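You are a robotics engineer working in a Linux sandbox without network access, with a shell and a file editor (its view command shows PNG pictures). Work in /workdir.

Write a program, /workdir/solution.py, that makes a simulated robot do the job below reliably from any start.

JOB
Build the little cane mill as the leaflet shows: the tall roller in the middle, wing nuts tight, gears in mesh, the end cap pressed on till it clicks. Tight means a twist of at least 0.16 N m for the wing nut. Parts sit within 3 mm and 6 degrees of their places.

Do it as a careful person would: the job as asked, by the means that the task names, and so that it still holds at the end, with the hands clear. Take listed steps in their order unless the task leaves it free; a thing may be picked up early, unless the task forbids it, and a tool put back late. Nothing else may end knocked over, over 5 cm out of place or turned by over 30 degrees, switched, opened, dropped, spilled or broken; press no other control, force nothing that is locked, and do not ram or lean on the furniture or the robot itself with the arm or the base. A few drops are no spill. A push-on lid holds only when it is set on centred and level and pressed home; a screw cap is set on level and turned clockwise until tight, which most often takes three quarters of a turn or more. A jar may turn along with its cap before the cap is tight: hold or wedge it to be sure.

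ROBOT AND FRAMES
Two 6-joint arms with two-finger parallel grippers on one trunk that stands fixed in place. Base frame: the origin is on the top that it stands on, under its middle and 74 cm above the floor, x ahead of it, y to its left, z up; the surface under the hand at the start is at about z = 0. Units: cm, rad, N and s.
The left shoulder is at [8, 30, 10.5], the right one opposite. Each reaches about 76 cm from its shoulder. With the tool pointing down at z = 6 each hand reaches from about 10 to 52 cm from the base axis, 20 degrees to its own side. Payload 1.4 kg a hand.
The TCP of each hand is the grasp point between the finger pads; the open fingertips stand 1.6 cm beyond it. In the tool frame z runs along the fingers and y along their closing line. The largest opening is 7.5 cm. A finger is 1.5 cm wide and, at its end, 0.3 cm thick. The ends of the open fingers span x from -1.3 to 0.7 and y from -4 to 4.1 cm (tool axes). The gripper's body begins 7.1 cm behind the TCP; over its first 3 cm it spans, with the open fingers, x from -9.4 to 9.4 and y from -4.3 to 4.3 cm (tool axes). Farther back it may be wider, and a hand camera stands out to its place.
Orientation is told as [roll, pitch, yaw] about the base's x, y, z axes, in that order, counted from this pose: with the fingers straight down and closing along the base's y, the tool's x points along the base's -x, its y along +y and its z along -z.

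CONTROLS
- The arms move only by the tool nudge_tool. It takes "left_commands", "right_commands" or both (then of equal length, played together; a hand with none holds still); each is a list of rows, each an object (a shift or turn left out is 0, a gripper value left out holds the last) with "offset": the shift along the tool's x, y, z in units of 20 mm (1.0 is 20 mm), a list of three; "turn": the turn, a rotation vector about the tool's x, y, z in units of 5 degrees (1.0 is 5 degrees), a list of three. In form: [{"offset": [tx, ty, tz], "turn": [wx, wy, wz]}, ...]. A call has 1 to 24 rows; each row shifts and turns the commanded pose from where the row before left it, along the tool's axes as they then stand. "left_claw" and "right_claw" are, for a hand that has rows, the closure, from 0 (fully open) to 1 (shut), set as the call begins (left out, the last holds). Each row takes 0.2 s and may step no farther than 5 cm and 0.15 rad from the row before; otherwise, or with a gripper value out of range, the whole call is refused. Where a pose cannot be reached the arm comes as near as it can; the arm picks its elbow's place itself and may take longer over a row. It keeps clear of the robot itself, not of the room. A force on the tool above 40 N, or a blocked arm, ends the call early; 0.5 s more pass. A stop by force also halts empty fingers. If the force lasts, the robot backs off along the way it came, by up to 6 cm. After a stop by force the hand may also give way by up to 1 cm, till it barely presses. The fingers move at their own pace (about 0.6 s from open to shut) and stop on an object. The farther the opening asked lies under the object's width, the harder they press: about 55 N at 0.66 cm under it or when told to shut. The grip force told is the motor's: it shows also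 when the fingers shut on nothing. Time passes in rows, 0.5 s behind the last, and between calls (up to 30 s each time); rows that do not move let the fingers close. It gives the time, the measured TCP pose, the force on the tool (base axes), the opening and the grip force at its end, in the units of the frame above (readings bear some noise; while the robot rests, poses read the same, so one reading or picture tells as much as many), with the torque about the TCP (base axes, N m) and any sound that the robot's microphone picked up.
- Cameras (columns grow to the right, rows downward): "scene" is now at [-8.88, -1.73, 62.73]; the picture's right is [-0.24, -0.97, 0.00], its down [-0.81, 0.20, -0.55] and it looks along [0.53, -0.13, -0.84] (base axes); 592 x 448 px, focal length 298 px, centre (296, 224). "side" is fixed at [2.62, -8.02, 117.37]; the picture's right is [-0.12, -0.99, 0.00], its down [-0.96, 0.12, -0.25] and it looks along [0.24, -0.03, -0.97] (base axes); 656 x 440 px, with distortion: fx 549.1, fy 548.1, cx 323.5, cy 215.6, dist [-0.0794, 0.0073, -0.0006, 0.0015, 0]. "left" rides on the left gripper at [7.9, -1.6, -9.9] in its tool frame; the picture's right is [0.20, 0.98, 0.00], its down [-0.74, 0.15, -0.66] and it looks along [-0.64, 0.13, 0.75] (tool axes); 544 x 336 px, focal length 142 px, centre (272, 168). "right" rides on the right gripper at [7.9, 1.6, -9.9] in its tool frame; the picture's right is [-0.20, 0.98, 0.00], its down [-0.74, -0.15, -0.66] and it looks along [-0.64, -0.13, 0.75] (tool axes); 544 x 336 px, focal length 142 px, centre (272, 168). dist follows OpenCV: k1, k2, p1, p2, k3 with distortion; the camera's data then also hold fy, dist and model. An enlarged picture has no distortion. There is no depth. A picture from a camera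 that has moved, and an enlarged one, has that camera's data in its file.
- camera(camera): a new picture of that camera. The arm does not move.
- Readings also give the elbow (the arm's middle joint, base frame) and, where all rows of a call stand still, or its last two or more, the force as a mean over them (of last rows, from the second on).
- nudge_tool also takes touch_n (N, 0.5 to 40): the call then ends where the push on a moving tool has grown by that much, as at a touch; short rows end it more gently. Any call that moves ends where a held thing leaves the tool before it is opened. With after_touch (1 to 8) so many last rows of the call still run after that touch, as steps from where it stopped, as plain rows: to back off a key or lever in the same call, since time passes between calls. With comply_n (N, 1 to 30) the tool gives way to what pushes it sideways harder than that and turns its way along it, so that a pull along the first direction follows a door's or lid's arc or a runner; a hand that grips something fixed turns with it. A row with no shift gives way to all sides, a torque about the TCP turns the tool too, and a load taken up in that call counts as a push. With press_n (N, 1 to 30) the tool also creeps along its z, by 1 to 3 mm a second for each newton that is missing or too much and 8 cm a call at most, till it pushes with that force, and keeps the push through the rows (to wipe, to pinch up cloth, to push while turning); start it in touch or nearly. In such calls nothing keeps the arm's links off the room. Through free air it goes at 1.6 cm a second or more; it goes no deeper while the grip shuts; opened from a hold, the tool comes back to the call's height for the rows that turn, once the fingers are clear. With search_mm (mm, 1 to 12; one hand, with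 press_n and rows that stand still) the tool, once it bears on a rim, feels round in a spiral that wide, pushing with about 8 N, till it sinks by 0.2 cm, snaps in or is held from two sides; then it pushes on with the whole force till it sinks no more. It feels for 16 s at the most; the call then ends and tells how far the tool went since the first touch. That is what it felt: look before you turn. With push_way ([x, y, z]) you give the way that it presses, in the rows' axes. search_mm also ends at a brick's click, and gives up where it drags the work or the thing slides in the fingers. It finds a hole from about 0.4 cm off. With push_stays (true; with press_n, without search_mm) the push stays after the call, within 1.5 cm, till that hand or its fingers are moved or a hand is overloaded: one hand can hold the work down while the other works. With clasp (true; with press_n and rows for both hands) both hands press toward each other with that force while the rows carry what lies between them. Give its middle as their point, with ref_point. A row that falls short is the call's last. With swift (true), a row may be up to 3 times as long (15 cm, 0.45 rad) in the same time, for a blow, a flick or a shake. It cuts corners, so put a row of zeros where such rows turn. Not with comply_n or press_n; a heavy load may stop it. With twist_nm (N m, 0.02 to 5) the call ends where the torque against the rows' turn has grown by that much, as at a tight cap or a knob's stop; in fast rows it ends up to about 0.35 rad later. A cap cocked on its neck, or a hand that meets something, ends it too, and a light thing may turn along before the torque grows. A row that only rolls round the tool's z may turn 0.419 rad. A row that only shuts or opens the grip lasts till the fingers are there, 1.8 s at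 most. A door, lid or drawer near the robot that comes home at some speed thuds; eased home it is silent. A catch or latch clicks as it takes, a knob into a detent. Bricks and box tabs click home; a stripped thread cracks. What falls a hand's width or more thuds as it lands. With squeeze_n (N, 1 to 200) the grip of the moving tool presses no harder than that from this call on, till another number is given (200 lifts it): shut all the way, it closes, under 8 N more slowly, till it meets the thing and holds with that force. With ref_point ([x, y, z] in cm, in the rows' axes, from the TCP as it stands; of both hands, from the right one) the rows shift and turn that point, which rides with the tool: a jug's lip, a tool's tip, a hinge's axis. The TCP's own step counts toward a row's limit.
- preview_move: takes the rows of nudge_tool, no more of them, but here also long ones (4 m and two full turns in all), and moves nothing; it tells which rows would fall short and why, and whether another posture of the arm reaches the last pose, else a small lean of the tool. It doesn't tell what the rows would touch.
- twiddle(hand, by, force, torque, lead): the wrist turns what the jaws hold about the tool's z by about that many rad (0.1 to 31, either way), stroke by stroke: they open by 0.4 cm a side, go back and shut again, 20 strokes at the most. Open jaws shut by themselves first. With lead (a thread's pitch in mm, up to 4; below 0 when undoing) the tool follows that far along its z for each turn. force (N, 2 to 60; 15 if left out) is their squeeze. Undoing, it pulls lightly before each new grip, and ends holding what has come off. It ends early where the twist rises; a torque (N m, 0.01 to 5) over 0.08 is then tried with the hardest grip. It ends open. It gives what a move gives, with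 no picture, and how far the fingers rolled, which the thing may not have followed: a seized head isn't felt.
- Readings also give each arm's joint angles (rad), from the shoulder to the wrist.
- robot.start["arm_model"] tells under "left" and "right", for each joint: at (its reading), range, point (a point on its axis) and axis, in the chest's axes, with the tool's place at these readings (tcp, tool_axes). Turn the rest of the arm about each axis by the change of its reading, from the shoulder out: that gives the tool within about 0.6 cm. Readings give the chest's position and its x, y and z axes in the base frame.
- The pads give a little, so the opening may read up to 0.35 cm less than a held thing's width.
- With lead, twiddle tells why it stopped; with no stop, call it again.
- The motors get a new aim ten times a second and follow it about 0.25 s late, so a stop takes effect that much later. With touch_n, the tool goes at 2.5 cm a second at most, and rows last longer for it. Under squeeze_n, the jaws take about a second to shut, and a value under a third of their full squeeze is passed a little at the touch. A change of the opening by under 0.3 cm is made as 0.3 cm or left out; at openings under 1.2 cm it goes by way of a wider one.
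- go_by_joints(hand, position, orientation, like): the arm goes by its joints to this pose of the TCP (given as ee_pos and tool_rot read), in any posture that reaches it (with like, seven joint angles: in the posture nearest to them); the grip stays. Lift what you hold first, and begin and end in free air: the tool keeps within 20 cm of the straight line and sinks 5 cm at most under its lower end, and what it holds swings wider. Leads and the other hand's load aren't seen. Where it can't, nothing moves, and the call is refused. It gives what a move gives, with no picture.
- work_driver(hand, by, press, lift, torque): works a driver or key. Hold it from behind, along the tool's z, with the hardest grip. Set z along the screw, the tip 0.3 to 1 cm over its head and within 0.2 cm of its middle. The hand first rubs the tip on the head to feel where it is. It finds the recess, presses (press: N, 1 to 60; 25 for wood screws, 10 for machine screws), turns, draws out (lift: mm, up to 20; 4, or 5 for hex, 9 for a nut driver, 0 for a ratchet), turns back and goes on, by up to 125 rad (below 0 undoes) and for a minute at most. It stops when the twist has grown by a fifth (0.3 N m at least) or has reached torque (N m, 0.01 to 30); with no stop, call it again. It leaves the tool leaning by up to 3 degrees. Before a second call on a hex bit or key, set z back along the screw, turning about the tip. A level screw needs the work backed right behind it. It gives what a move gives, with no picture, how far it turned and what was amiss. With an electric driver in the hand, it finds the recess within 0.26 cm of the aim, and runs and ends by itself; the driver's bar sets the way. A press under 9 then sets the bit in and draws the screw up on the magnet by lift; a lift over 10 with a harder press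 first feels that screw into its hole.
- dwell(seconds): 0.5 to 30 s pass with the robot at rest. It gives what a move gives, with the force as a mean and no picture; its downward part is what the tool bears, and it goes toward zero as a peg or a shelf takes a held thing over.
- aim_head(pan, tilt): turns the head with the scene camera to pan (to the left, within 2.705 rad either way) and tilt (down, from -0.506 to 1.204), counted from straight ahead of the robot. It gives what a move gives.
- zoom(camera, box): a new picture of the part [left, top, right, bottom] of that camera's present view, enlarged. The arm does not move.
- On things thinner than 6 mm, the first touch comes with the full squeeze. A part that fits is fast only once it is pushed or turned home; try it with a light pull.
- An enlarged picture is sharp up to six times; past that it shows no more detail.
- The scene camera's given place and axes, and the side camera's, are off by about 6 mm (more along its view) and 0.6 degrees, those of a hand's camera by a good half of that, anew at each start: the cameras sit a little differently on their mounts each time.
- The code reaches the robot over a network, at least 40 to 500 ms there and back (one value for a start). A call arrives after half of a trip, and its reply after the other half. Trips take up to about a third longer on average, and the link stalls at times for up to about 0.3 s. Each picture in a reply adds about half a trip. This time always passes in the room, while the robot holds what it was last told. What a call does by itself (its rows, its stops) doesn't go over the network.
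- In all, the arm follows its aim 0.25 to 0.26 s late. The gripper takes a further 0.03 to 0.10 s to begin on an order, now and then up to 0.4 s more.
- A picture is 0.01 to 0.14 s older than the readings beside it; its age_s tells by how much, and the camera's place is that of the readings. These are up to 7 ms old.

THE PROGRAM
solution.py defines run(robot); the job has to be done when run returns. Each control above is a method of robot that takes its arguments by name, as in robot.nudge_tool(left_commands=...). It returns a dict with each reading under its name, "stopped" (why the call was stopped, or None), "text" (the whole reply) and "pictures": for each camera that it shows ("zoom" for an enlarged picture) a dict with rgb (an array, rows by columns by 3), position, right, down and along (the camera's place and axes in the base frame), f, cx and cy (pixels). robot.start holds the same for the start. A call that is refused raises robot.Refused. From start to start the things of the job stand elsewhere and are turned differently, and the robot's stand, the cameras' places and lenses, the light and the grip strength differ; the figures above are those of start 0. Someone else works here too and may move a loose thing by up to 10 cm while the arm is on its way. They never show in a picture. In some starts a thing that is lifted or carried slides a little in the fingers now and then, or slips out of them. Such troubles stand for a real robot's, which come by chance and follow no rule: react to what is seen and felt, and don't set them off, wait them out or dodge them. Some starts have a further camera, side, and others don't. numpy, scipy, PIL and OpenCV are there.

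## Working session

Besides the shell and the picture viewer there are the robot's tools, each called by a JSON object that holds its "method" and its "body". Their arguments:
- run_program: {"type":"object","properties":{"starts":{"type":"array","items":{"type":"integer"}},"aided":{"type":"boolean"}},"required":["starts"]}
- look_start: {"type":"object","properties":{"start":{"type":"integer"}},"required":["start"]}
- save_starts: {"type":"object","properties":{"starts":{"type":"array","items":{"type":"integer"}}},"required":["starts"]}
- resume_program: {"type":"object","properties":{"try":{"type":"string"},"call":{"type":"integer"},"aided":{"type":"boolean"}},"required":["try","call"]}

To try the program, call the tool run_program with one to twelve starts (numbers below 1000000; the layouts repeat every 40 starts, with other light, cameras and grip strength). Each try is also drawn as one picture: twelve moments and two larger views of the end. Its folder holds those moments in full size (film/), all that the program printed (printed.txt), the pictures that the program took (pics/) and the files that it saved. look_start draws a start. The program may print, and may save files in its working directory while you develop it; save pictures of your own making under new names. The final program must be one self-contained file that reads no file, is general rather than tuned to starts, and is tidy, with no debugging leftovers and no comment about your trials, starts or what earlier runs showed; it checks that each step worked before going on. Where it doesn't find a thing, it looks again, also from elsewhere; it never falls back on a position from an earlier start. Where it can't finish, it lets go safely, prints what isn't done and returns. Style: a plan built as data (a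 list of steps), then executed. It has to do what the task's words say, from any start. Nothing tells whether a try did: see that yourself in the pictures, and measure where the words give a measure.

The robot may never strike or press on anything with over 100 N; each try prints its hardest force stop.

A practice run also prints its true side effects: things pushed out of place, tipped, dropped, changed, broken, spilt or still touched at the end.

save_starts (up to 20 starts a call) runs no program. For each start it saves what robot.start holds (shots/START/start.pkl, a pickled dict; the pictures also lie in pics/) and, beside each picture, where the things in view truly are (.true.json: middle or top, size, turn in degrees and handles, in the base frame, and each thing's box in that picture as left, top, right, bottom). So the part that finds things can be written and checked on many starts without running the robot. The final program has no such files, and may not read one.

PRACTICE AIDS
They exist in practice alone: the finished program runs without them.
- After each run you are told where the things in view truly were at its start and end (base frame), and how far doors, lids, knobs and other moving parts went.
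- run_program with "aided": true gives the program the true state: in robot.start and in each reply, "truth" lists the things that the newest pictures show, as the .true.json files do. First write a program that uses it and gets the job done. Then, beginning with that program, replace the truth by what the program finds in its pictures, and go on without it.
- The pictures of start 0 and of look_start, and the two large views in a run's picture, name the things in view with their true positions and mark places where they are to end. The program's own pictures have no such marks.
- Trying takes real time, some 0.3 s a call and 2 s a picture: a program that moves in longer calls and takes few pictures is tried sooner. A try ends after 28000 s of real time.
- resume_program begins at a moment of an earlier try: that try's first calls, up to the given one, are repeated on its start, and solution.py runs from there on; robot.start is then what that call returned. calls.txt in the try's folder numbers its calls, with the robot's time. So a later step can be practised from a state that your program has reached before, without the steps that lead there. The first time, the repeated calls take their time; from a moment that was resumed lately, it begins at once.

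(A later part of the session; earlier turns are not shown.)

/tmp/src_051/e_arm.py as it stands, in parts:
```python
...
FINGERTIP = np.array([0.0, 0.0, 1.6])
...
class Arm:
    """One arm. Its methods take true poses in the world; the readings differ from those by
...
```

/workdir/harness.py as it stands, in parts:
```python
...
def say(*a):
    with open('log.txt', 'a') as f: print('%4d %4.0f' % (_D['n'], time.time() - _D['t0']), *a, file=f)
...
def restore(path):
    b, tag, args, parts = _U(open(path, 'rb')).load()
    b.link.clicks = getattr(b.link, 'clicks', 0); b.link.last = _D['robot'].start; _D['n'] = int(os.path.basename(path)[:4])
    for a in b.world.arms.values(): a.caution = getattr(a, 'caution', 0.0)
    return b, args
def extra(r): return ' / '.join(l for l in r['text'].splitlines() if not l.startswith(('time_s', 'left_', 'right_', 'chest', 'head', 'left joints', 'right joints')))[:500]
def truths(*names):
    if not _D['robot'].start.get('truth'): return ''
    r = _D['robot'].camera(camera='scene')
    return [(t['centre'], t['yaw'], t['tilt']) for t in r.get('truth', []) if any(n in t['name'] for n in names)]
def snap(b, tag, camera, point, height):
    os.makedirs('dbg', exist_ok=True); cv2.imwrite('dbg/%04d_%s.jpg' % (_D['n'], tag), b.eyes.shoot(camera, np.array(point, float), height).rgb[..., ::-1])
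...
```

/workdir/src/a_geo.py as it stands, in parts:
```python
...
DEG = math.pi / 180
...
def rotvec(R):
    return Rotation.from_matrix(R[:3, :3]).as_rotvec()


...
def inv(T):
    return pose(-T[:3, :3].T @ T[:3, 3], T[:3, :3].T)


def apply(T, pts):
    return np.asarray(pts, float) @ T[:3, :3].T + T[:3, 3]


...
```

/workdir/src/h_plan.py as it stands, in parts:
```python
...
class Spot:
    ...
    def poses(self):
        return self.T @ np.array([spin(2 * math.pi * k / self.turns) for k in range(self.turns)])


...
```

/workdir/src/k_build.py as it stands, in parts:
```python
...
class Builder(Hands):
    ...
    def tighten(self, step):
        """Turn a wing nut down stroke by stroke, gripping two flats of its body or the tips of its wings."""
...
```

```bash
cd /workdir && cat src/h_plan.py src/i_steps.py harness.py lg.sh exp/go.py tmp/off.py
```

```text
# ---------------------------------------------------------------- choosing grips and ways

APPROACH = 4.0
REGRASP_COST = 4.0
LEAST_PLAY = 0.6
NUT_OPENING, SHOVE_OPENING = 5.3, 1.3


@dataclass(eq=False)
class Spot:
    """A pose in which a part is picked up or let go, good as well after each 1/turns of a turn round its axis.
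    Its way from there is told as (height, turn) pairs. Let go there, it comes to lie at `rest`."""
    T: np.ndarray
    turns: int
    way: tuple = ((0.0, 0.0), (3.0, 0.0))
    rest: object = None
    cost: float = 0.0
    socket: bool = False

    def poses(self):
        return self.T @ np.array([spin(2 * math.pi * k / self.turns) for k in range(self.turns)])


@dataclass
class Grips:
    """Poses of the tool in a part's frame, with the part's width there and a cost for each."""
    poses: np.ndarray
    widths: np.ndarray
    costs: np.ndarray


def station(T, height, turn=0.0):
    return pose(Z * height) @ T @ spin(turn)


def hidden_share(kind, grip, width):
    """How much of a gripped part's edges the fingers hide from the hand's camera."""
    eye = apply(grip, np.mean(list(CAMERA_BOX.values()), 0))
    return covered(kind.shape.edges_from(eye, 4)[0], eye, hand_covers(grip, width)).mean()


@lru_cache(maxsize=None)
def grips_of(kind):
    found = []
    for hold in kind.holds:
        balls = hand_balls("right", hold.width + 0.3), hand_balls("left", hold.width + 0.3)
        balls = np.vstack([np.vstack(balls) - (0, 0, back, 0) for back in (0, 1, 2, 3)])
        for bearing, lean in itertools.product(hold.headings, range(-175, 180, 5) if kind.turns < 24 else range(-170, 181, 10)):
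            y = rot(Z * bearing * DEG) @ X
            R = frame((0, 0, 0), rot(y * lean * DEG) @ -Z, y)[:3, :3]
            for depth, cost in ((1.35, 0.9), (1.1, 0.4), (0.7, 0.1), (0.2, 0.0)):
                G = pose(hold.point - R @ (0.3 * depth - 0.45, 0, depth), R)
                if (kind.solid.distance(apply(G, balls[:, :3])) - balls[:, 3]).min() > 0.08:
                    found.append((G, hold.width, hold.cost + cost + 4.0 * max(hidden_share(kind, G, hold.width) - 0.5, 0)))
    return Grips(*(np.array(column) for column in zip(*found)))


def levelled(kind, T):
    """The same pose of a round part, turned so that its x axis is level."""
    if kind.turns < 24 or math.hypot(T[2, 0], T[2, 1]) < 0.05:
        return T
    return T @ spin(math.atan2(-T[2, 0], T[2, 1]))


def strain(world, arm, stations, openings, without=()):
    """What it costs to take the tool through each column of poses (stations, n, 4, 4); infinite where it can't be."""
    q, room = arm.joints(stations)
    room, costs = room.min(0), np.full(len(openings), np.inf)
    for opening in np.unique(openings[room > 0.07]):
        some = np.flatnonzero((openings == opening) & (room > 0.07))
        some = some[world.clearance(stations[0, some], hand_balls(arm.side, opening), []) > 0.1]
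        gaps = np.full(len(some), 1.0)
        for at in q:
            gaps = np.minimum(gaps, world.arm_clearance(arm, at[some], opening, without, reach=1.0))
            some, gaps = some[gaps > 0.1], gaps[gaps > 0.1]
        costs[some] = 0.15 / gaps + 0.1 / room[some]
    return costs


def rate(world, arm, part, spot, grips):
    """For each grip, what it costs to have it at a spot, and the part's pose there at that cost."""
    places = spot.poses()
    up = (places[:, None] @ grips.poses).reshape(-1, 4, 4)[:, 2]
    widths, costs = np.tile(grips.widths, len(places)), np.full(len(up), np.inf)
    hanging = (widths > 1.2) | (part.kind.colour != "steel") | (spot.T[2, 2] > 0.9)
    alive = (up[:, 2] < 0.2) & (abs(up[:, 1]) < 0.6) & hanging
    stations = [(station(places, *point)[:, None] @ grips.poses).reshape(-1, 4, 4)[alive] for point in spot.way]
    stations = np.array(stations + [stations[0] @ pose(-Z * APPROACH)])
    costs[alive] = strain(world, arm, stations, np.round(widths[alive] + LEAST_PLAY, 1), [part])
    looking_away = np.maximum(up @ arm.mount[:, 2] + 0.45, 0)
    shaky = np.tile(np.maximum(grips.costs - 2.0, 0), len(places))
    costs = costs + 1.5 * up[:, 1] ** 2 + 0.5 * (1 + up[:, 2]) + spot.socket * (2.5 * (1 + up[:, 2]) + 5.0 * (looking_away + shaky))
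    costs = costs.reshape(len(places), -1)
    return costs.min(0) + spot.cost, places[costs.argmin(0)]


def fingertip_at(point, lean):
    """The tool's pose with its fingertips on a point, closing along y and leaning that far toward x."""
    R = frame((0, 0, 0), rot(Y * -lean) @ -Z, Y)[:3, :3]
    return pose(point - R @ FINGERTIP, R)


def widest_sweep(world, seat, nut):
    """The arm and the grip that can turn a nut on its stud the farthest, and from which bearing to which."""
    bearings, options = np.arange(0, 360, 4) * DEG, []
    for arm, lean in itertools.product(world.arms.values(), np.arange(5, 41, 5) * DEG):
        grip = fingertip_at(0.55 * Z, lean)
        stations = np.array([[station(seat, height, bearing) @ grip for bearing in bearings] for height in (0, 1.6)])
        costs = sum(strain(world, arm, stations, np.full(len(bearings), opening), [nut]) for opening in (1.8, NUT_OPENING))
        runs, _ = ndimage.label(np.tile(costs < np.inf, 2))
        if runs.any():
            run = np.flatnonzero(runs == 1 + np.bincount(runs[runs > 0] - 1).argmax()) * 4 * DEG
            spare = max(np.ptp(run) - 184 * DEG, 0) / 2
            options.append((min(np.ptp(run), 184 * DEG) + 0.2 * spare - 0.5 * lean, arm, grip, run[-1] - spare, run[0] + spare))
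    if not options:
        raise Trouble("no hand can turn the wing nut")
    return max(options, key=lambda option: option[0])[1:]


def free_places(world, part):
    """Places on the board or the table with room to lay a part down and take it again."""
    xy, solids = area_grid(2.0).reshape(-1, 2), world.solids([part]) + world.stand
    x0, x1, y0, y1 = BOARD
    beyond = np.maximum(np.maximum(x0 - xy[:, 0], xy[:, 0] - x1), np.maximum(y0 - xy[:, 1], xy[:, 1] - y1))
    room = np.min([World.distance_to(np.column_stack([xy, ground(xy) + z]), solids, 10.0) for z in (0.5, 3.0)], 0)
    usable = (room > 3.2) & (abs(beyond) > 3.5) & (xy[:, 0] > -19) & (xy[:, 0] < 28) & (abs(xy[:, 1]) < 46)
    reaches = [np.linalg.norm(xy - apply(arm.stand, ARM_BASE[arm.side])[:2], axis=1) for arm in world.arms.values()]
    places = []
    for reach in reaches + [np.maximum(*reaches)]:
        merit = np.minimum(room, 5.0 + part.kind.shape.radius / 2) - 0.2 * abs(reach - 30) - 1.0 * (beyond > 0)
        merit[~usable] = -np.inf
        for _ in range(3):
            if merit.max() > -np.inf:
                places.append(xy[merit.argmax()])
                merit[np.linalg.norm(xy - places[-1], axis=1) < 8] = -np.inf
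    return np.unique(places, axis=0)


def way_stations(world, part, lays=None):
    """Spots where a part can be let go to be taken anew."""
    kind, spots, solids = part.kind, [], world.solids([part]) + world.stand
    for xy in free_places(world, part):
        rests = {}
        for bearing, (let_go, rest, *roll) in itertools.product(range(0, 360, 30), lays or kind.lays):
            on_end = let_go % 180 == 0
            if on_end and bearing >= (360 // kind.turns if kind.turns < 6 else 1):
                continue
            T = resting(kind, rot(Z * bearing * DEG) @ rot(X * let_go * DEG) @ rot(Z * sum(roll) * DEG), xy)
            skin = apply(T, kind.skin)
            low = skin[:, 2] < skin[:, 2].min() + 0.5
            if np.ptp(ground(skin[low])) > 0 or skin[:, 2].min() > ground(xy) + 0.05 or World.distance_to(skin, solids).min() < 0.9:
                continue
            spot = Spot(T, kind.turns if on_end or kind.turns < 24 else 2, cost=0.04 * abs(let_go - rest) + 0.5 * (rest % 180 > 0))
            key = (rest, bearing if rest % 180 or on_end else 0)
            if let_go == rest:
                rests[key] = spot
            spot.rest = rests.get(key)
            if spot.rest:
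                spots.append(spot)
    if kind.colour == "steel":
        for xy in HOLDERS:
            if World.distance_to(np.array([(*xy, 5.0)]), world.solids([part], False), 9.0)[0] > 2.8:
                spots.append(Spot(pose((*xy, 0.1)), 24, socket=True, cost=0.5))
                spots[-1].rest = spots[-1]
    return spots


class Route:
    """How to get a part to one of some goals: in one grip if that is easy, else by way of other spots."""

    def __init__(self, world, part, goals):
        self.world, self.part, self.grips = world, part, grips_of(part.kind)
        part.T = levelled(part.kind, part.T)
        start = Spot(part.T, part.kind.turns)
        self.spots, self.onward = list(goals), np.zeros(len(goals))
        take, poses = self._rate(start)
        for side, tool in part.misses:
            turn = np.trace((poses @ np.tile(self.grips.poses, (2, 1, 1)))[:, :3, :3] @ tool[:3, :3].T, axis1=1, axis2=2)
            take = take + 3.0 * (turn > 2.85) * np.repeat([arm == side for arm in world.arms], len(self.grips.costs))
        take = take + np.tile(self.grips.costs, 2)
        put = np.array([self._rate(goal)[0] for goal in goals])
        if take.min() < np.inf and (take + put).min() > REGRASP_COST + 2.0:
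            put = self._add_stations(put)
        total = take + (put + self.onward[:, None]).min(0)
        best = int(total.argmin())
        self.cost, self.arm = total[best], list(world.arms.values())[best // len(self.grips.costs)]
        self.grip, self.width, self.grip_cost = (column[best % len(column)] for column in astuple(self.grips))
        self.start, self.planned = poses[best], self._planned_spot(put[:, best], best)

    def _planned_spot(self, costs, best):
        spot = self.spots[int((costs + self.onward).argmin())]
        return spot, self._rate(spot)[1][best]

    def _rate(self, spot):
        rated = [rate(self.world, arm, self.part, spot, self.grips) for arm in self.world.arms.values()]
        return [np.concatenate(column) for column in zip(*rated)]

    def _add_stations(self, put):
        goals, stations = len(self.spots), way_stations(self.world, self.part)
        self.spots += stations
        put = np.vstack([put] + [self._rate(spot)[0] for spot in stations])
        take = put[[self.spots.index(spot.rest) for spot in stations]] + np.tile(self.grips.costs, 2) + REGRASP_COST
        self.onward = np.r_[self.onward, np.full(len(stations), np.inf)]
        for _ in range(4):
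            self.onward[goals:] = (take + (put + self.onward[:, None]).min(0)).min(1)
        return put

    def next_spot(self, grip):
        """Where to take the part, now that it is gripped so, and its pose there."""
        found = best_spot(self.world, self.arm, self.part, grip, self.width, self.spots, self.onward, self.grip_cost)
        if not found and not alike(grip, self.grip):
            raise Trouble(f"the {self.part.kind.name} has shifted in the fingers")
        return found or self.planned


def taking_costs(world, part):
    return np.concatenate([rate(world, arm, part, Spot(part.T, part.kind.turns), grips_of(part.kind))[0] for arm in world.arms.values()])


def taking_cost(world, part, others):
    """What the easiest grip on a part costs, if of the loose parts only it and these others were there."""
    return taking_costs(world.with_parts(world.seated() + [part, *others]), part).min()


def clearing_routes(world, part):
    """Routes that take aside the loose parts which keep the hands from this one."""
    kept, hindering = [], []
    if taking_cost(world, part, kept) == np.inf:
        return
    for other in sorted(set(world.loose()) - {part}, key=lambda p: -np.linalg.norm(p.middle - part.middle)):
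        (kept if taking_cost(world, part, kept + [other]) < np.inf else hindering).append(other)
    for other in hindering:
        spots = [spot for spot in way_stations(world, other) if gap(spot.T, other.T)[0] > 4]
        for spot in spots:
            spot.cost += REGRASP_COST * (spot.rest.T[2, 2] < 0.9) + 2 * taking_cost(world, part, kept + [Part(other.kind, spot.rest.T)])
        if any(spot.cost < np.inf for spot in spots):
            yield Route(world, other, [spot for spot in spots if spot.cost < np.inf])


def shoves(world, part):
    """Pushes with the fingertips that slide a part, as (how easy it may then be to grip, arm, part, tool's start, move)."""
    kind, skin = part.kind, apply(part.T, part.kind.skin)
    rest = world.with_parts([other for other in world.parts if other is not part])
    stances = [(0, 180), (15, 180), (38, 0), *itertools.product((0, 20, 38), (90, -90))]
    stances = np.array([spin(turn * DEG) @ fingertip_at(0.55 * Z, lean * DEG) for lean, turn in stances])
    openings = np.full(len(stances), SHOVE_OPENING)
    for bearing, far in itertools.product(np.arange(0, 360, 30) * DEG, (2.5, 5.0)):
        way = rot(Z * bearing) @ X
        gaps = [world.distance(at + 0.3 * Z, rest.solids() + world.stand).min() for at in np.linspace(skin, skin + way * (far + 0.5), 8)]
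        if min(gaps) < min(gaps[0], 0) - 0.1:
            continue
        behind = part.middle + way * (((skin - part.middle) @ way).min() - 1.4)
        tools, move = pose([*behind[:2], ground(part.middle)]) @ spin(bearing) @ stances, way * (far + 0.8)
        costs = np.array([strain(world, arm, np.array([tools, pose(3 * Z) @ tools]), openings)
                          + strain(rest, arm, np.array([pose(move * share) @ tools for share in (0.33, 0.67, 1)]), openings)
                          for arm in world.arms.values()])
        if costs.min() < np.inf:
            outcomes = [resting(kind, rot(Z * turn * DEG) @ part.T[:3, :3], part.middle + far * way) for turn in (0, 0, -25, 25, -50, 50)]
            ease = np.mean([np.log1p(np.isfinite(taking_costs(rest, Part(kind, T))).sum()) for T in outcomes])
            side, stance = np.unravel_index(costs.argmin(), costs.shape)
            yield ease - 0.1 * costs.min(), list(world.arms.values())[side], part, tools[stance], move


def cheapest(routes):
    return min((route for route in routes if route.cost < np.inf), key=lambda route: route.cost, default=None)


def best_spot(world, arm, part, grip, width, spots, onward, grip_cost=0.0):
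    """Where to let a part go, as it is gripped: the spot and the part's pose there, or None."""
    grips, best = Grips(grip[None], np.array([width]), np.array([grip_cost])), (np.inf, None)
    for index in np.argsort(onward):
        if onward[index] < best[0]:
            cost, poses = rate(world, arm, part, spots[index], grips)
            best = min(best, (cost[0] + onward[index], (spots[index], poses[0])), key=lambda option: option[0])
    return best[1]


# ---------------------------------------------------------------- the plan


@dataclass(eq=False)
class Step:
    """What to do with a part: its seat on the foot, the heights over the seat at which it may catch
    on its way down, its heading there (degrees) and the most force (N) that it is pushed with."""
    name: str
    skill: str
    kind: Kind
    seat: tuple
    ledges: tuple = ()
    heading: float = 0.0
    push: float = 12.0


PLAN = [
    Step("put in the middle bush", "slip_on", BUSH, (0, 0, 1.1), (1.4,)),
    Step("put in the right bush", "slip_on", BUSH, (0, -5, 1.1), (1.4,)),
    Step("put in the left bush", "slip_on", BUSH, (0, 5, 1.1), (1.4,)),
    Step("put in the tall roller", "slip_on", KING_ROLLER, (0, 0, 1.4), (2.0,)),
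    Step("put in the right roller", "slip_on", SIDE_ROLLER, (0, -5, 1.4), (2.0,)),
    Step("put in the left roller", "slip_on", SIDE_ROLLER, (0, 5, 1.4), (2.0,)),
    Step("put on the right spacer", "slip_on", SPACER, (0, -10.8, 2.55), (10.35,)),
    Step("put on the left spacer", "slip_on", SPACER, (0, 10.8, 2.55), (10.35,)),
    Step("put on the bridge", "lay_bridge", BRIDGE, (0, 0, 10.05), (6.45, 5.55, 3.15, 2.85, 1.0)),
    Step("start the right wing nut", "screw_on", NUT, (0, -10.8, 11.9), (1.0,)),
    Step("tighten the right wing nut", "tighten", NUT, (0, -10.8, 11.1)),
    Step("start the left wing nut", "screw_on", NUT, (0, 10.8, 11.9), (1.0,)),
    Step("tighten the left wing nut", "tighten", NUT, (0, 10.8, 11.1)),
    Step("put on the middle gear", "key_on", GEAR, (0, 0, 11.1), (5.4, 4.5)),
    Step("mesh the right gear", "key_on", GEAR, (0, -5, 11.1), (2.1, 1.2), 15),
    Step("mesh the left gear", "key_on", GEAR, (0, 5, 11.1), (2.1, 1.2), 15),
    Step("put on the crank", "key_on", CRANK, (0, 0, 13.5), (3.0, 2.1), 30, 6.0),
    Step("press on the end cap", "press_on", CAP, (0, 0, 15.6), (0.9,), push=33.0),
]
HOVER = 1.0
THREAD_PITCH, TIGHT = 0.125, 0.34

# ======== dev harness
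import os, pickle, sys, time, traceback, io
np.set_printoptions(precision=2, suppress=True, linewidth=200)
_D = dict(n=0, t0=time.time(), img=0, robot=None)
def say(*a):
    with open('log.txt', 'a') as f: print('%4d %4.0f' % (_D['n'], time.time() - _D['t0']), *a, file=f)
def show(tag, fit):
    os.makedirs('dbg', exist_ok=True); views = []
    for s in fit.sightings:
        if s.view not in views: views.append(s.view)
    ims = []
    for v in views:
        im = v.rgb[..., ::-1].copy()
        for s in fit.sightings:
            if s.view is v:
                for p in s.trace()[1]: cv2.circle(im, tuple((p * 16).astype(int)), 9, (0, 255, 0), -1, cv2.LINE_AA, 4)
        ims.append(cv2.copyMakeBorder(im, 0, 448 - im.shape[0], 0, 0, 0))
    cv2.imwrite('dbg/%04d_%s.jpg' % (_D['n'], tag), np.hstack(ims), [1, 90])
_NAMED = lambda: {**{'K' + k.name: k for k in KINDS}, **{'S' + s.name: s for s in PLAN}, **{n: v for n, v in globals().items() if n.endswith('_SHAPE') or isinstance(v, type) and v.__module__ == Shape.__module__}}
class _P(pickle.Pickler):
    def persistent_id(s, o):
        if isinstance(o, _Robot): return 'robot'
        return s.names.get(id(o))
class _U(pickle.Unpickler):
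    def persistent_load(s, n): return _D['robot'] if n == 'robot' else _NAMED()[n]
def checkpoint(b, tag, *args):
    os.makedirs('ck', exist_ok=True)
    with open('ck/%04d.pkl' % _D['n'], 'wb') as f:
        p = _P(f); p.names = {id(v): n for n, v in _NAMED().items()}; p.dump((b, tag, args, None))
    say('CK', tag, *[a.name for a in args if isinstance(a, Step)])
def restore(path):
    b, tag, args, parts = _U(open(path, 'rb')).load()
    b.link.clicks = getattr(b.link, 'clicks', 0); b.link.last = _D['robot'].start; _D['n'] = int(os.path.basename(path)[:4])
    for a in b.world.arms.values(): a.caution = getattr(a, 'caution', 0.0)
    return b, args
def extra(r): return ' / '.join(l for l in r['text'].splitlines() if not l.startswith(('time_s', 'left_', 'right_', 'chest', 'head', 'left joints', 'right joints')))[:500]
def truths(*names):
    if not _D['robot'].start.get('truth'): return ''
    r = _D['robot'].camera(camera='scene')
    return [(t['centre'], t['yaw'], t['tilt']) for t in r.get('truth', []) if any(n in t['name'] for n in names)]
def snap(b, tag, camera, point, height):
    os.makedirs('dbg', exist_ok=True); cv2.imwrite('dbg/%04d_%s.jpg' % (_D['n'], tag), b.eyes.shoot(camera, np.array(point, float), height).rgb[..., ::-1])
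class _Robot:
    def __init__(s, r): s.r, s.start, s.Refused = r, r.start, r.Refused
    def __getattr__(s, name):
        f = getattr(s.r, name)
        def call(**k):
            r = f(**k); _D['n'] += 1; _D['last'] = r
            if r.get('truth'): _D['truth'] = r['truth']
            if name not in ('zoom', 'camera'):
                with open('moves.txt', 'a') as o: print(_D['n'], name, {a: (len(v) if 'commands' in a else v) for a, v in k.items()}, '|', extra(r), file=o)
            return r
        return call
_run = run
def run(robot):
    _D['robot'] = robot = _Robot(robot); _D['t0'] = time.time()
    try: experiment(robot)
    except Exception: say(traceback.format_exc())
    say('END')
def experiment(robot): _run(robot)
def go_on(b): b.work(); b.withdraw()
#!/bin/bash
# lg.sh run [from] [all]
d=$(ls -d /workdir/runs/$1* | tail -1)
if [ -n "$3" ]; then f='^ *File\|^    [ a-z~^]'; else f='^ *File\|^    [ a-z~^]\| held \| sight \| cal \|settled\|lifted\| CK over\| CK lined'; fi
awk -v n=${2:-0} '$1+0>=n || $1+0==0' $d/log.txt | grep -v "$f" | cut -c1-${W:-260}
def experiment(robot):
    b, args = restore(open('/workdir/exp/ck.txt').read().split()[0]); go_on(b)
# load the dev build offline and restore a checkpoint without a robot
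import sys,os,pickle
sys.path.insert(0,'/workdir')
import glob
exec(compile(''.join(open(f).read() for f in sorted(glob.glob('/workdir/src/*.py')))+open('/workdir/harness.py').read(),'sol','exec'))
say=lambda *a: print(*a)
def peek(path):
    _D['robot']=None
    b, tag, args, parts = _U(open(path,'rb')).load()
    b.world.board=b.world.bystanders[0]; b.world.leads=getattr(b.world,"leads",[])
    for a in b.world.arms.values(): a.caution=getattr(a,'caution',0.0)
    return b,args
```

```bash
cd /workdir && W=230 ./lg.sh 052_start254 720 all | head -120; sed -n '/^755 /,/^765 /p' runs/052_start254/moves.txt | cut -c1-330
```

```text
 720 1905 held wing nut [0.53 0.  ] [0.53 0.   0.  ] [370, 0, 0] place [-0.14 -0.02  0.05] [-0.55 -0.48  0.76] tool [0. 0. 0.] 0.0
 726 1923 held wing nut [0.53 0.  ] [0.53 0.   0.  ] [370, 0, 0] place [ 0.01  0.   -0.03] [-0.11  0.02 -0.1 ] tool [-0. -0. -0.] 0.0
 726 1923 CK over start the right wing nut
 730 1928 held wing nut [0.5  0.47] [0.52 0.47 0.   0.  ] [370, 187, 0, 0] place [ 0.02  0.   -0.03] [ 0.28 -0.1   0.15] tool [-0.11  0.09 -0.03] 0.3
 730 1928   off [0.13 0.06 1.05] [0.34 0.1  0.26]
 737 1938 held wing nut [0.5  0.46] [0.52 0.46 0.   0.  ] [370, 187, 0, 0] place [-0. -0.  0.] [ 0.03  0.06 -0.13] tool [ 0.04 -0.13 -0.01] 0.3
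 737 1938   off [-0.17  0.01  0.36] [-0.27  0.39 -0.28]
 742 1945 held wing nut [0.5  0.48] [0.52 0.47 0.   0.  ] [370, 187, 0, 0] place [-0.01 -0.    0.01] [ 0.09 -0.05  0.06] tool [ 0. -0.  0.] 0.1
 742 1945   off [-0.05 -0.06  0.25] [ 0.11 -0.04  0.11]
 742 1945 CK lined
 743 1949    down 0 [0.   0.04 0.61] [ 0.1   0.18 -0.06] [2.2, 1.0, 0.9] 
 744 1956    down 0 [ 0.01 -0.05 -0.09] [ 0.08  0.   -0.01] [1.9, 1.1, 1.7] 
 745 1964    down 3 [ 0.03  0.04 -0.17] [0.13 0.1  0.15] [-1.3, 0.3, -1.2] 
 748 1995 opened [-0.01  0.08 -0.07] [-0.06 -0.12 -0.16]
 752 1999 seen wing nut [0.48 0.51] [0.48 0.55 0.  ] [447, 444, 0] place [ 0.   -0.01 -0.14] [-2.68 -0.12  0.38] tool [ 0.05 -0.06  0.04] 0.4
 753 2000 TRUE [([27.2, -33.4, 2.0], 61.0, 125), ([32.5, -22.8, 14.1], 90.0, 0)]
 755 2002 mill 0.64 [254, 104] [-0.06  0.01  0.  ] -0.09
 755 2002 CK step tighten the right wing nut
 760 2010 seen wing nut [0.47 0.55] [0.47 0.   0.4 ] [435, 0, 16] place [-0.02  0.06 -0.13] [-0.43  0.37  0.21] tool [-0.1   0.02  0.03] 0.2
 762 2018 TROUBLE the fingers missed the wing nut 
 762 2018 CK step tighten the right wing nut
 767 2032 mill 0.68 [249, 269] [-0.03 -0.   -0.  ] -0.01
 769 2034    still crank 0.50 [300, 300] [ 0.02 -0.02 -0.05]
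 771 2036    still end cap 0.63 [108, 239] [ 0.01 -0.   -0.  ]
 773 2037    still gear 0.57 [230, 277] [ 0.01 -0.01 -0.01]
 775 2039    still gear 0.55 [258, 278] [-0.    0.01  0.01]
 777 2041    still gear 0.51 [220, 276] [ 0.01  0.   -0.01]
 779 2042    still wing nut 0.50 [227, 300] [-0.01  0.    0.01]
 779 2042 CK step tighten the right wing nut
 785 2052 seen wing nut [0.48 0.55] [0.48 0.29 0.37] [435, 4, 19] place [-0.02  0.05 -0.12] [-0.58  0.16 -7.06] tool [-0.13 -0.1   0.03] 0.4
 787 2073 stroke 421..292 w 1.56 h 0.76 [-0.11, 0.2, 0.07] stops so far: 1, the hardest at 40 N
 790 2091 stroke 405..293 w 4.08 h 0.72 [0.29, -0.34, 0.11] stops so far: 1, the hardest at 40 N
 792 2106 TROUBLE the fingers missed the wing nut 
 792 2106 CK step tighten the right wing nut
 798 2123 mill 0.68 [249, 271] [-0.03  0.   -0.01] -0.02
 800 2125    still crank 0.50 [300, 300] [ 0.02 -0.02 -0.05]
 802 2126    still end cap 0.63 [108, 239] [ 0.01 -0.   -0.  ]
 804 2128    still gear 0.57 [230, 277] [ 0.01 -0.01 -0.01]
 806 2129    still gear 0.55 [258, 278] [-0.    0.01  0.01]
 808 2131    still gear 0.52 [225, 276] [ 0.01  0.   -0.  ]
 810 2133    still wing nut 0.50 [227, 300] [-0.01  0.    0.01]
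 810 2133 CK step tighten the right wing nut
 816 2142 seen wing nut [0.41 0.51] [0.41 0.47 0.08] [417, 190, 9] place [-0.05  0.01 -0.09] [ 0.23 -0.27 -1.08] tool [-0.1  -0.11  0.02] 0.5
 818 2160 stroke 404..293 w 1.56 h 0.68 [0.04, 0.11, 0.07] stops so far: 1, the hardest at 40 N
 820 2184 TROUBLE the fingers missed the wing nut 
 820 2184 CK step tighten the right wing nut
 823 2201 TROUBLE the right arm fell short of its way (None) 
 823 2201 CK step tighten the right wing nut
 826 2203 mill 0.67 [249, 271] [-0.03  0.   -0.  ] -0.01
 826 2203    still wing nut 0.26 [222, 232] [-0.05  0.01 -0.09]
 832 2212    still wing nut 0.26 [300, 300, 300] [-0.05  0.01 -0.09]
 832 2212 TROUBLE the wing nut is no longer in its place 
 832 2212 CK step start the right wing nut
 836 2220 mill 0.64 [269, 289] [-0.03  0.   -0.  ] -0.02
 838 2222    still crank 0.50 [300, 300] [ 0.03 -0.02 -0.05]
 840 2223    still end cap 0.63 [108, 239] [ 0.01 -0.   -0.  ]
 842 2224    still gear 0.57 [230, 277] [ 0.01 -0.01 -0.01]
 844 2226    still gear 0.55 [258, 278] [-0.    0.01  0.01]
 846 2228    still gear 0.52 [233, 276] [ 0.01  0.   -0.  ]
 848 2229    still wing nut 0.50 [227, 300] [-0.01  0.    0.01]
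 854 2239 in seat? 0.49 [-0.06  0.01 -0.22] [  -0.03    0.25 -148.9 ]
 854 2239 CK step tighten the right wing nut
 858 2246 seen wing nut [0.4  0.51] [0.4  0.43 0.  ] [391, 140, 0] place [ 0.02  0.01 -0.04] [-0.52 -0.33 -0.12] tool [-0.1  -0.04 -0.02] 0.4
 860 2258 TROUBLE the fingers missed the wing nut 
 860 2258 CK step tighten the right wing nut
 865 2270 mill 0.67 [251, 271] [-0.03  0.   -0.  ] -0.00
 867 2271    still crank 0.50 [300, 300] [ 0.03 -0.02 -0.06]
 869 2272    still end cap 0.63 [108, 240] [ 0.01 -0.   -0.  ]
 871 2274    still gear 0.57 [230, 277] [ 0.01 -0.01 -0.01]
 873 2275    still gear 0.55 [258, 278] [-0.    0.01  0.01]
 875 2276    still gear 0.52 [224, 276] [ 0.01  0.   -0.01]
 877 2278    still wing nut 0.50 [227, 300] [-0.01  0.    0.01]
 877 2278 CK step tighten the right wing nut
 882 2286 seen wing nut [0.44 0.52] [0.44 0.42 0.  ] [391, 153, 0] place [ 0.03  0.01 -0.04] [-0.18  0.3   6.41] tool [-0.1  -0.07 -0.02] 0.5
 884 2298 TROUBLE the fingers missed the wing nut 
 884 2298 CK step tighten the right wing nut
 889 2309 mill 0.68 [251, 271] [-0.03 -0.   -0.  ] 0.01
 891 2311    still crank 0.50 [300, 300] [ 0.02 -0.02 -0.05]
 893 2312    still end cap 0.63 [108, 237] [ 0.01 -0.   -0.  ]
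 895 2314    still gear 0.57 [230, 277] [ 0.01 -0.01 -0.01]
 897 2315    still gear 0.55 [258, 278] [-0.    0.01  0.01]
 899 2317    still gear 0.52 [225, 276] [ 0.01  0.   -0.  ]
 901 2318    still wing nut 0.50 [227, 300] [-0.01  0.    0.01]
 901 2318 CK step tighten the right wing nut
 907 2327 seen wing nut [0.41 0.5 ] [0.41 0.44 0.  ] [389, 146, 0] place [ 0.03  0.02 -0.05] [0.01 0.27 6.09] tool [-0.08 -0.07 -0.05] 0.5
 909 2336 TROUBLE the fingers missed the wing nut 
 909 2336 GAVE UP Traceback (most recent call last):
<run_path>.Trouble: the fingers missed the wing nut

 912 2342 END
```

```bash
cd /workdir && cat tmp/rep.py; sed -n '755,765p' runs/052_start254/calls.txt | cut -c1-400; ls runs/052_start254
```

```text
# helpers to replay saved pictures
import json
def picture(run,n):
    calls=[int(l.split()[0]) for l in open(run+'/calls.txt') if l.split()[-1]=='zoom']
    pics=sorted(glob.glob(run+'/pics/*_zoom.png'),key=lambda f:int(os.path.basename(f).split('_')[0])); f=pics[calls.index(n)]
    p=json.load(open(f[:-3]+'json')); p['rgb']=cv2.imread(f)[...,::-1].copy(); return p
def put_arm(arm,p,opening=7.5):
    T=camera_pose(p)@inv(arm.drawn_mount)
    arm.link.last=dict(arm.link.last); arm.link.last[arm.side+'_ee_pos']=T[:3,3]
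    arm.link.last[arm.side+'_tool_rot']=Rotation.from_matrix(T[:3,:3]@TOOL_DOWN.T).as_euler('xyz'); arm.link.last[arm.side+'_grip_width']=opening
def cal_calls(run,side):
    return sorted({int(l.split()[0]) for l in open(run+'/log.txt') if ' cal '+side in l})
755 1045.6 s zoom
756 1047.4 s nudge_tool
757 1050.7 s nudge_tool
758 1051.0 s zoom
759 1051.4 s zoom
760 1051.8 s zoom
761 1054.4 s nudge_tool
762 1056.2 s nudge_tool
763 1057.6 s nudge_tool
764 1063.7 s nudge_tool
765 1067.5 s nudge_tool
calls.txt
ck
dbg
film
film.png
log.txt
moves.txt
pics
printed.txt
solution.py
```

```bash
cd /workdir && awk '$1>=756 && $1<=822' runs/052_start254/moves.txt | cut -c1-420
```

```text
756 nudge_tool {'right_commands': 1, 'right_claw': 0.29333333333333333} | 
757 nudge_tool {'right_commands': 12} | 
761 nudge_tool {'right_commands': 5, 'swift': True, 'right_claw': 0.29333333333333333} | 
762 nudge_tool {'right_commands': 12, 'swift': True, 'twist_nm': 0.25, 'right_claw': 1.0} | stops so far: 1, the hardest at 40 N / stopped in row 4 (right hand): the force on the tool passed its limit at 40 N (the readings are from after the stop); the commanded pose is now the measured one
763 nudge_tool {'right_commands': 1, 'right_claw': 0.29333333333333333} | stops so far: 1, the hardest at 40 N
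764 nudge_tool {'right_commands': 24} | stops so far: 1, the hardest at 40 N
765 nudge_tool {'right_commands': 15} | stops so far: 1, the hardest at 40 N
780 nudge_tool {'right_commands': 24} | stops so far: 1, the hardest at 40 N
781 nudge_tool {'right_commands': 5} | stops so far: 1, the hardest at 40 N
782 nudge_tool {'right_commands': 1} | stops so far: 1, the hardest at 40 N
786 nudge_tool {'right_commands': 5, 'swift': True, 'right_claw': 0.29333333333333333} | stops so far: 1, the hardest at 40 N
787 nudge_tool {'right_commands': 12, 'swift': True, 'twist_nm': 0.25, 'right_claw': 1.0} | stops so far: 1, the hardest at 40 N
788 nudge_tool {'right_commands': 11, 'swift': True, 'right_claw': 0.29333333333333333} | stops so far: 1, the hardest at 40 N
789 nudge_tool {'right_commands': 1} | stops so far: 1, the hardest at 40 N
790 nudge_tool {'right_commands': 11, 'swift': True, 'twist_nm': 0.25, 'right_claw': 1.0} | stops so far: 1, the hardest at 40 N
791 nudge_tool {'right_commands': 11, 'swift': True, 'right_claw': 0.29333333333333333} | stops so far: 1, the hardest at 40 N
792 nudge_tool {'right_commands': 11, 'swift': True, 'twist_nm': 0.25, 'right_claw': 1.0} | stops so far: 1, the hardest at 40 N
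793 nudge_tool {'right_commands': 1, 'right_claw': 0.29333333333333333} | stops so far: 1, the hardest at 40 N
794 nudge_tool {'right_commands': 3} | stops so far: 1, the hardest at 40 N
795 nudge_tool {'right_commands': 24} | stops so far: 1, the hardest at 40 N
796 nudge_tool {'right_commands': 2} | stops so far: 1, the hardest at 40 N
811 nudge_tool {'right_commands': 24} | stops so far: 1, the hardest at 40 N
812 nudge_tool {'right_commands': 3} | stops so far: 1, the hardest at 40 N
813 nudge_tool {'right_commands': 1} | stops so far: 1, the hardest at 40 N
817 nudge_tool {'right_commands': 5, 'swift': True, 'right_claw': 0.29333333333333333} | stops so far: 1, the hardest at 40 N
818 nudge_tool {'right_commands': 11, 'swift': True, 'twist_nm': 0.25, 'right_claw': 1.0} | stops so far: 1, the hardest at 40 N
819 nudge_tool {'right_commands': 12, 'swift': True, 'right_claw': 0.29333333333333333} | stops so far: 1, the hardest at 40 N
820 nudge_tool {'right_commands': 12, 'swift': True, 'twist_nm': 0.25, 'right_claw': 1.0} | stops so far: 1, the hardest at 40 N
821 nudge_tool {'right_commands': 1, 'right_claw': 0.29333333333333333} | stops so far: 1, the hardest at 40 N
822 nudge_tool {'right_commands': 24} | stops so far: 1, the hardest at 40 N
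```

View /workdir/runs/052_start254/dbg/0760_held.jpg

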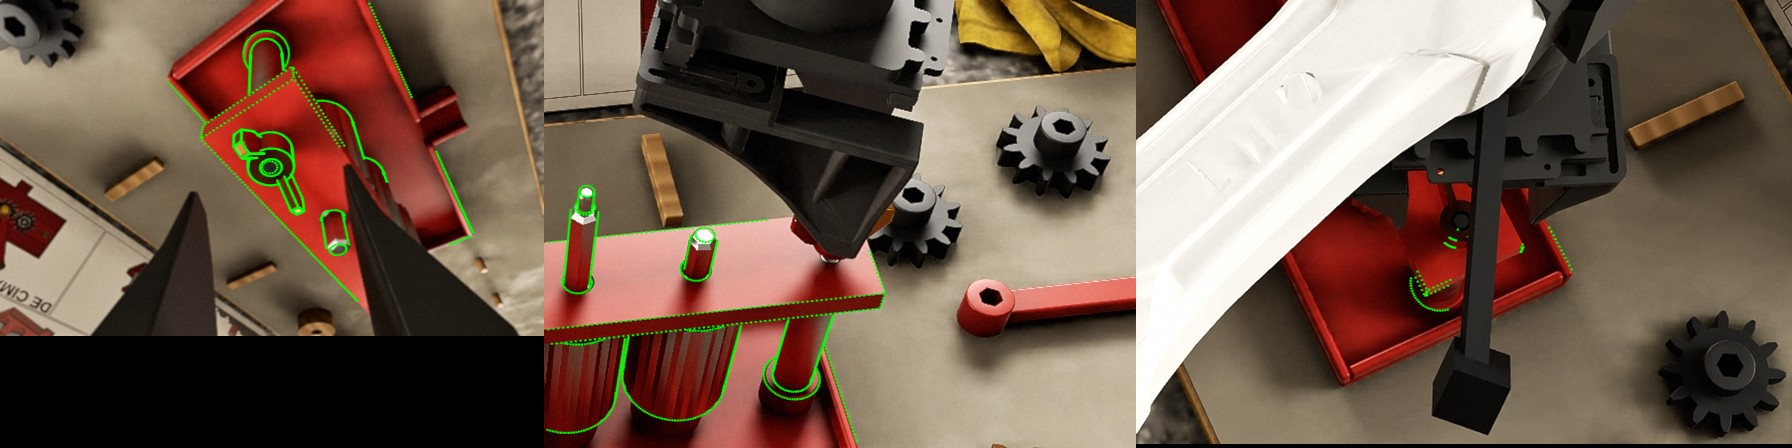

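```bash
cd /workdir && cat > exp/t254.py <<'EOF'
def experiment(robot):
    b, args = restore('/workdir/runs/052_start254/ck/0755.pkl')
    old = Arm.sweep
    def sweep(self, poses, opening, **options):
        T0 = self.tool
        if opening == 0.0:
            say('before', (inv(poses[0]) @ T0)[:3,3], T0[:3,3], rotvec(inv(poses[0]) @ T0)/DEG, self.q)
            p = apply(T0, FINGERTIP)
            snap(b, 'a', 'scene', p, 8); snap(b, 'a2', 'right', p, 8)
        r = old(self, poses, opening, **options)
        T = self.tool
        say('after', opening, '%.2f' % self.opening, (inv(poses[-1]) @ T)[:3,3], T[:3,3], rotvec(inv(poses[-1]) @ T)/DEG, r['right_ft_force'], extra(r)[:80], truths('nut')[-1:])
        if opening == 0.0:
            p = apply(T, FINGERTIP)
            snap(b, 'b', 'scene', p, 8); snap(b, 'b2', 'right', p, 8)
        return r
    Arm.sweep = sweep
    b.tighten(args[0])
EOF
python3 build.py dev exp/t254.py
```

```text
2958 lines
```

{"method": "resume_program", "body": {"try": "052_start254", "call": 755, "aided": true}}

```text
start 254: the program ran to its end; ended at 1058 s after 13 calls; force stops 0; side effects: mill nut1 is still touched; picture: runs/053_start254/film.png
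truly, at the start (base frame, cm): bronze bush middle [34.0, 29.5, 2.4], turned -46.0 degrees; side roller middle [57.0, 23.8, 2.8], turned -107.0 degrees; iron gear middle [42.9, -31.8, 2.4], turned 122.0 degrees; bronze bush middle [14.5, -8.8, 1.2], turned 40.0 degrees; king roller middle [46.5, 8.0, 8.9], turned -90.0 degrees; iron gear middle [46.5, -41.0, 2.4], turned -90.0 degrees; bronze bush middle [22.3, 14.6, 2.4], turned -172.0 degrees; side roller middle [50.9, 16.1, 7.1], turned 129.0 degrees; iron gear middle [43.6, -49.3, 2.4], turned 147.0 degrees; spacer tube middle [27.0, 16.0, 5.0], turned -90.0 degrees; spacer tube middle [27.0, 8.0, 5.0], turned -90.0 degrees; bridge plate middle [47.5, -12.0, 2.5], turned -90.0 degrees; mill crank middle [36.5, -40.7, 4.7], turned -90.0 degrees; wing nut middle [20.6, -36.8, 2.3], turned 70.0 degrees; wing nut middle [18.7, -44.0, 1.3], turned -38.0 degrees; end cap middle [30.2, -57.4, 0.8], turned -156.0 degrees
truly, at the end (base frame, cm): bronze bush middle [32.5, -12.0, 3.5], turned -105.0 degrees; side roller middle [32.4, -7.0, 8.5], turned -98.0 degrees; iron gear middle [42.9, -31.8, 2.4], turned 122.0 degrees; bronze bush middle [32.5, -7.0, 3.5], turned 90.0 degrees; king roller middle [32.4, -11.9, 10.2], turned 135.0 degrees; iron gear middle [46.5, -41.0, 2.4], turned -90.0 degrees; bronze bush middle [32.5, -17.0, 3.5], turned 143.0 degrees; side roller middle [32.4, -17.0, 8.5], turned 174.0 degrees; iron gear middle [43.6, -49.3, 2.4], turned 147.0 degrees; spacer tube middle [32.6, -1.2, 7.6], turned -105.0 degrees; spacer tube middle [32.5, -22.8, 7.6], turned -133.0 degrees; bridge plate middle [32.5, -12.0, 11.8], turned -90.0 degrees; mill crank middle [36.5, -40.7, 4.7], turned -90.0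 degrees; wing nut middle [27.2, -33.4, 2.0], turned 61.0 degrees; wing nut middle [32.5, -22.8, 14.1], turned 86.0 degrees; end cap middle [30.2, -57.4, 0.8], turned -156.0 degrees
```

```bash
cd /workdir && W=300 ./lg.sh 053 0 all; ls runs/053*/dbg
```

```text
 760    7 seen wing nut [0.49 0.55] [0.49 0.63 0.39] [437, 12, 19] place [-0.04  0.03 -0.08] [-0.54  0.02  0.21] tool [-0.11 -0.02  0.01] 0.2
 762   10 after 5.3 5.28 [-0.03  0.    0.02] [ -0.04 -10.9   14.03] [ 0.2  -0.07 -0.08] [2.1, 0.2, 2.1]  [([32.5, -22.8, 14.1], 90.0, 0)]
 762   10 before [-0.03 -0.01  0.02] [ -0.04 -10.9   14.03] [-0.53 -0.08 -8.3 ] [ 0.35  0.06  1.62  1.39 -0.06 -0.88]
 766   21 after 0.0 0.00 [-0.39 -0.1  -0.04] [  0.02 -11.06  14.12] [  -9.65   -0.38 -116.05] [-1.8, -0.6, -0.2] stopped in row 5 (right hand): the held thing left the tool; the commanded pose  [([32.5, -22.8, 14.1], 86.0, 0)]
 768   28 Traceback (most recent call last):
<run_path>.Trouble: the fingers missed the wing nut

 768   28 END
0760_held.jpg
0762_a.jpg
0763_a2.jpg
0766_b.jpg
0767_b2.jpg
```

```bash
cd /workdir && python3 -c "
import cv2,numpy as np
d='runs/053_start254/dbg/'
ims=[cv2.imread(d+f) for f in ('0762_a.jpg','0763_a2.jpg','0766_b.jpg','0767_b2.jpg')]
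ims=[cv2.copyMakeBorder(i,0,448-i.shape[0],0,592-i.shape[1],0) for i in ims]
cv2.imwrite('tmp/m.jpg',np.vstack([np.hstack(ims[:2]),np.hstack(ims[2:])]))
"
```

```text
(no output)
```

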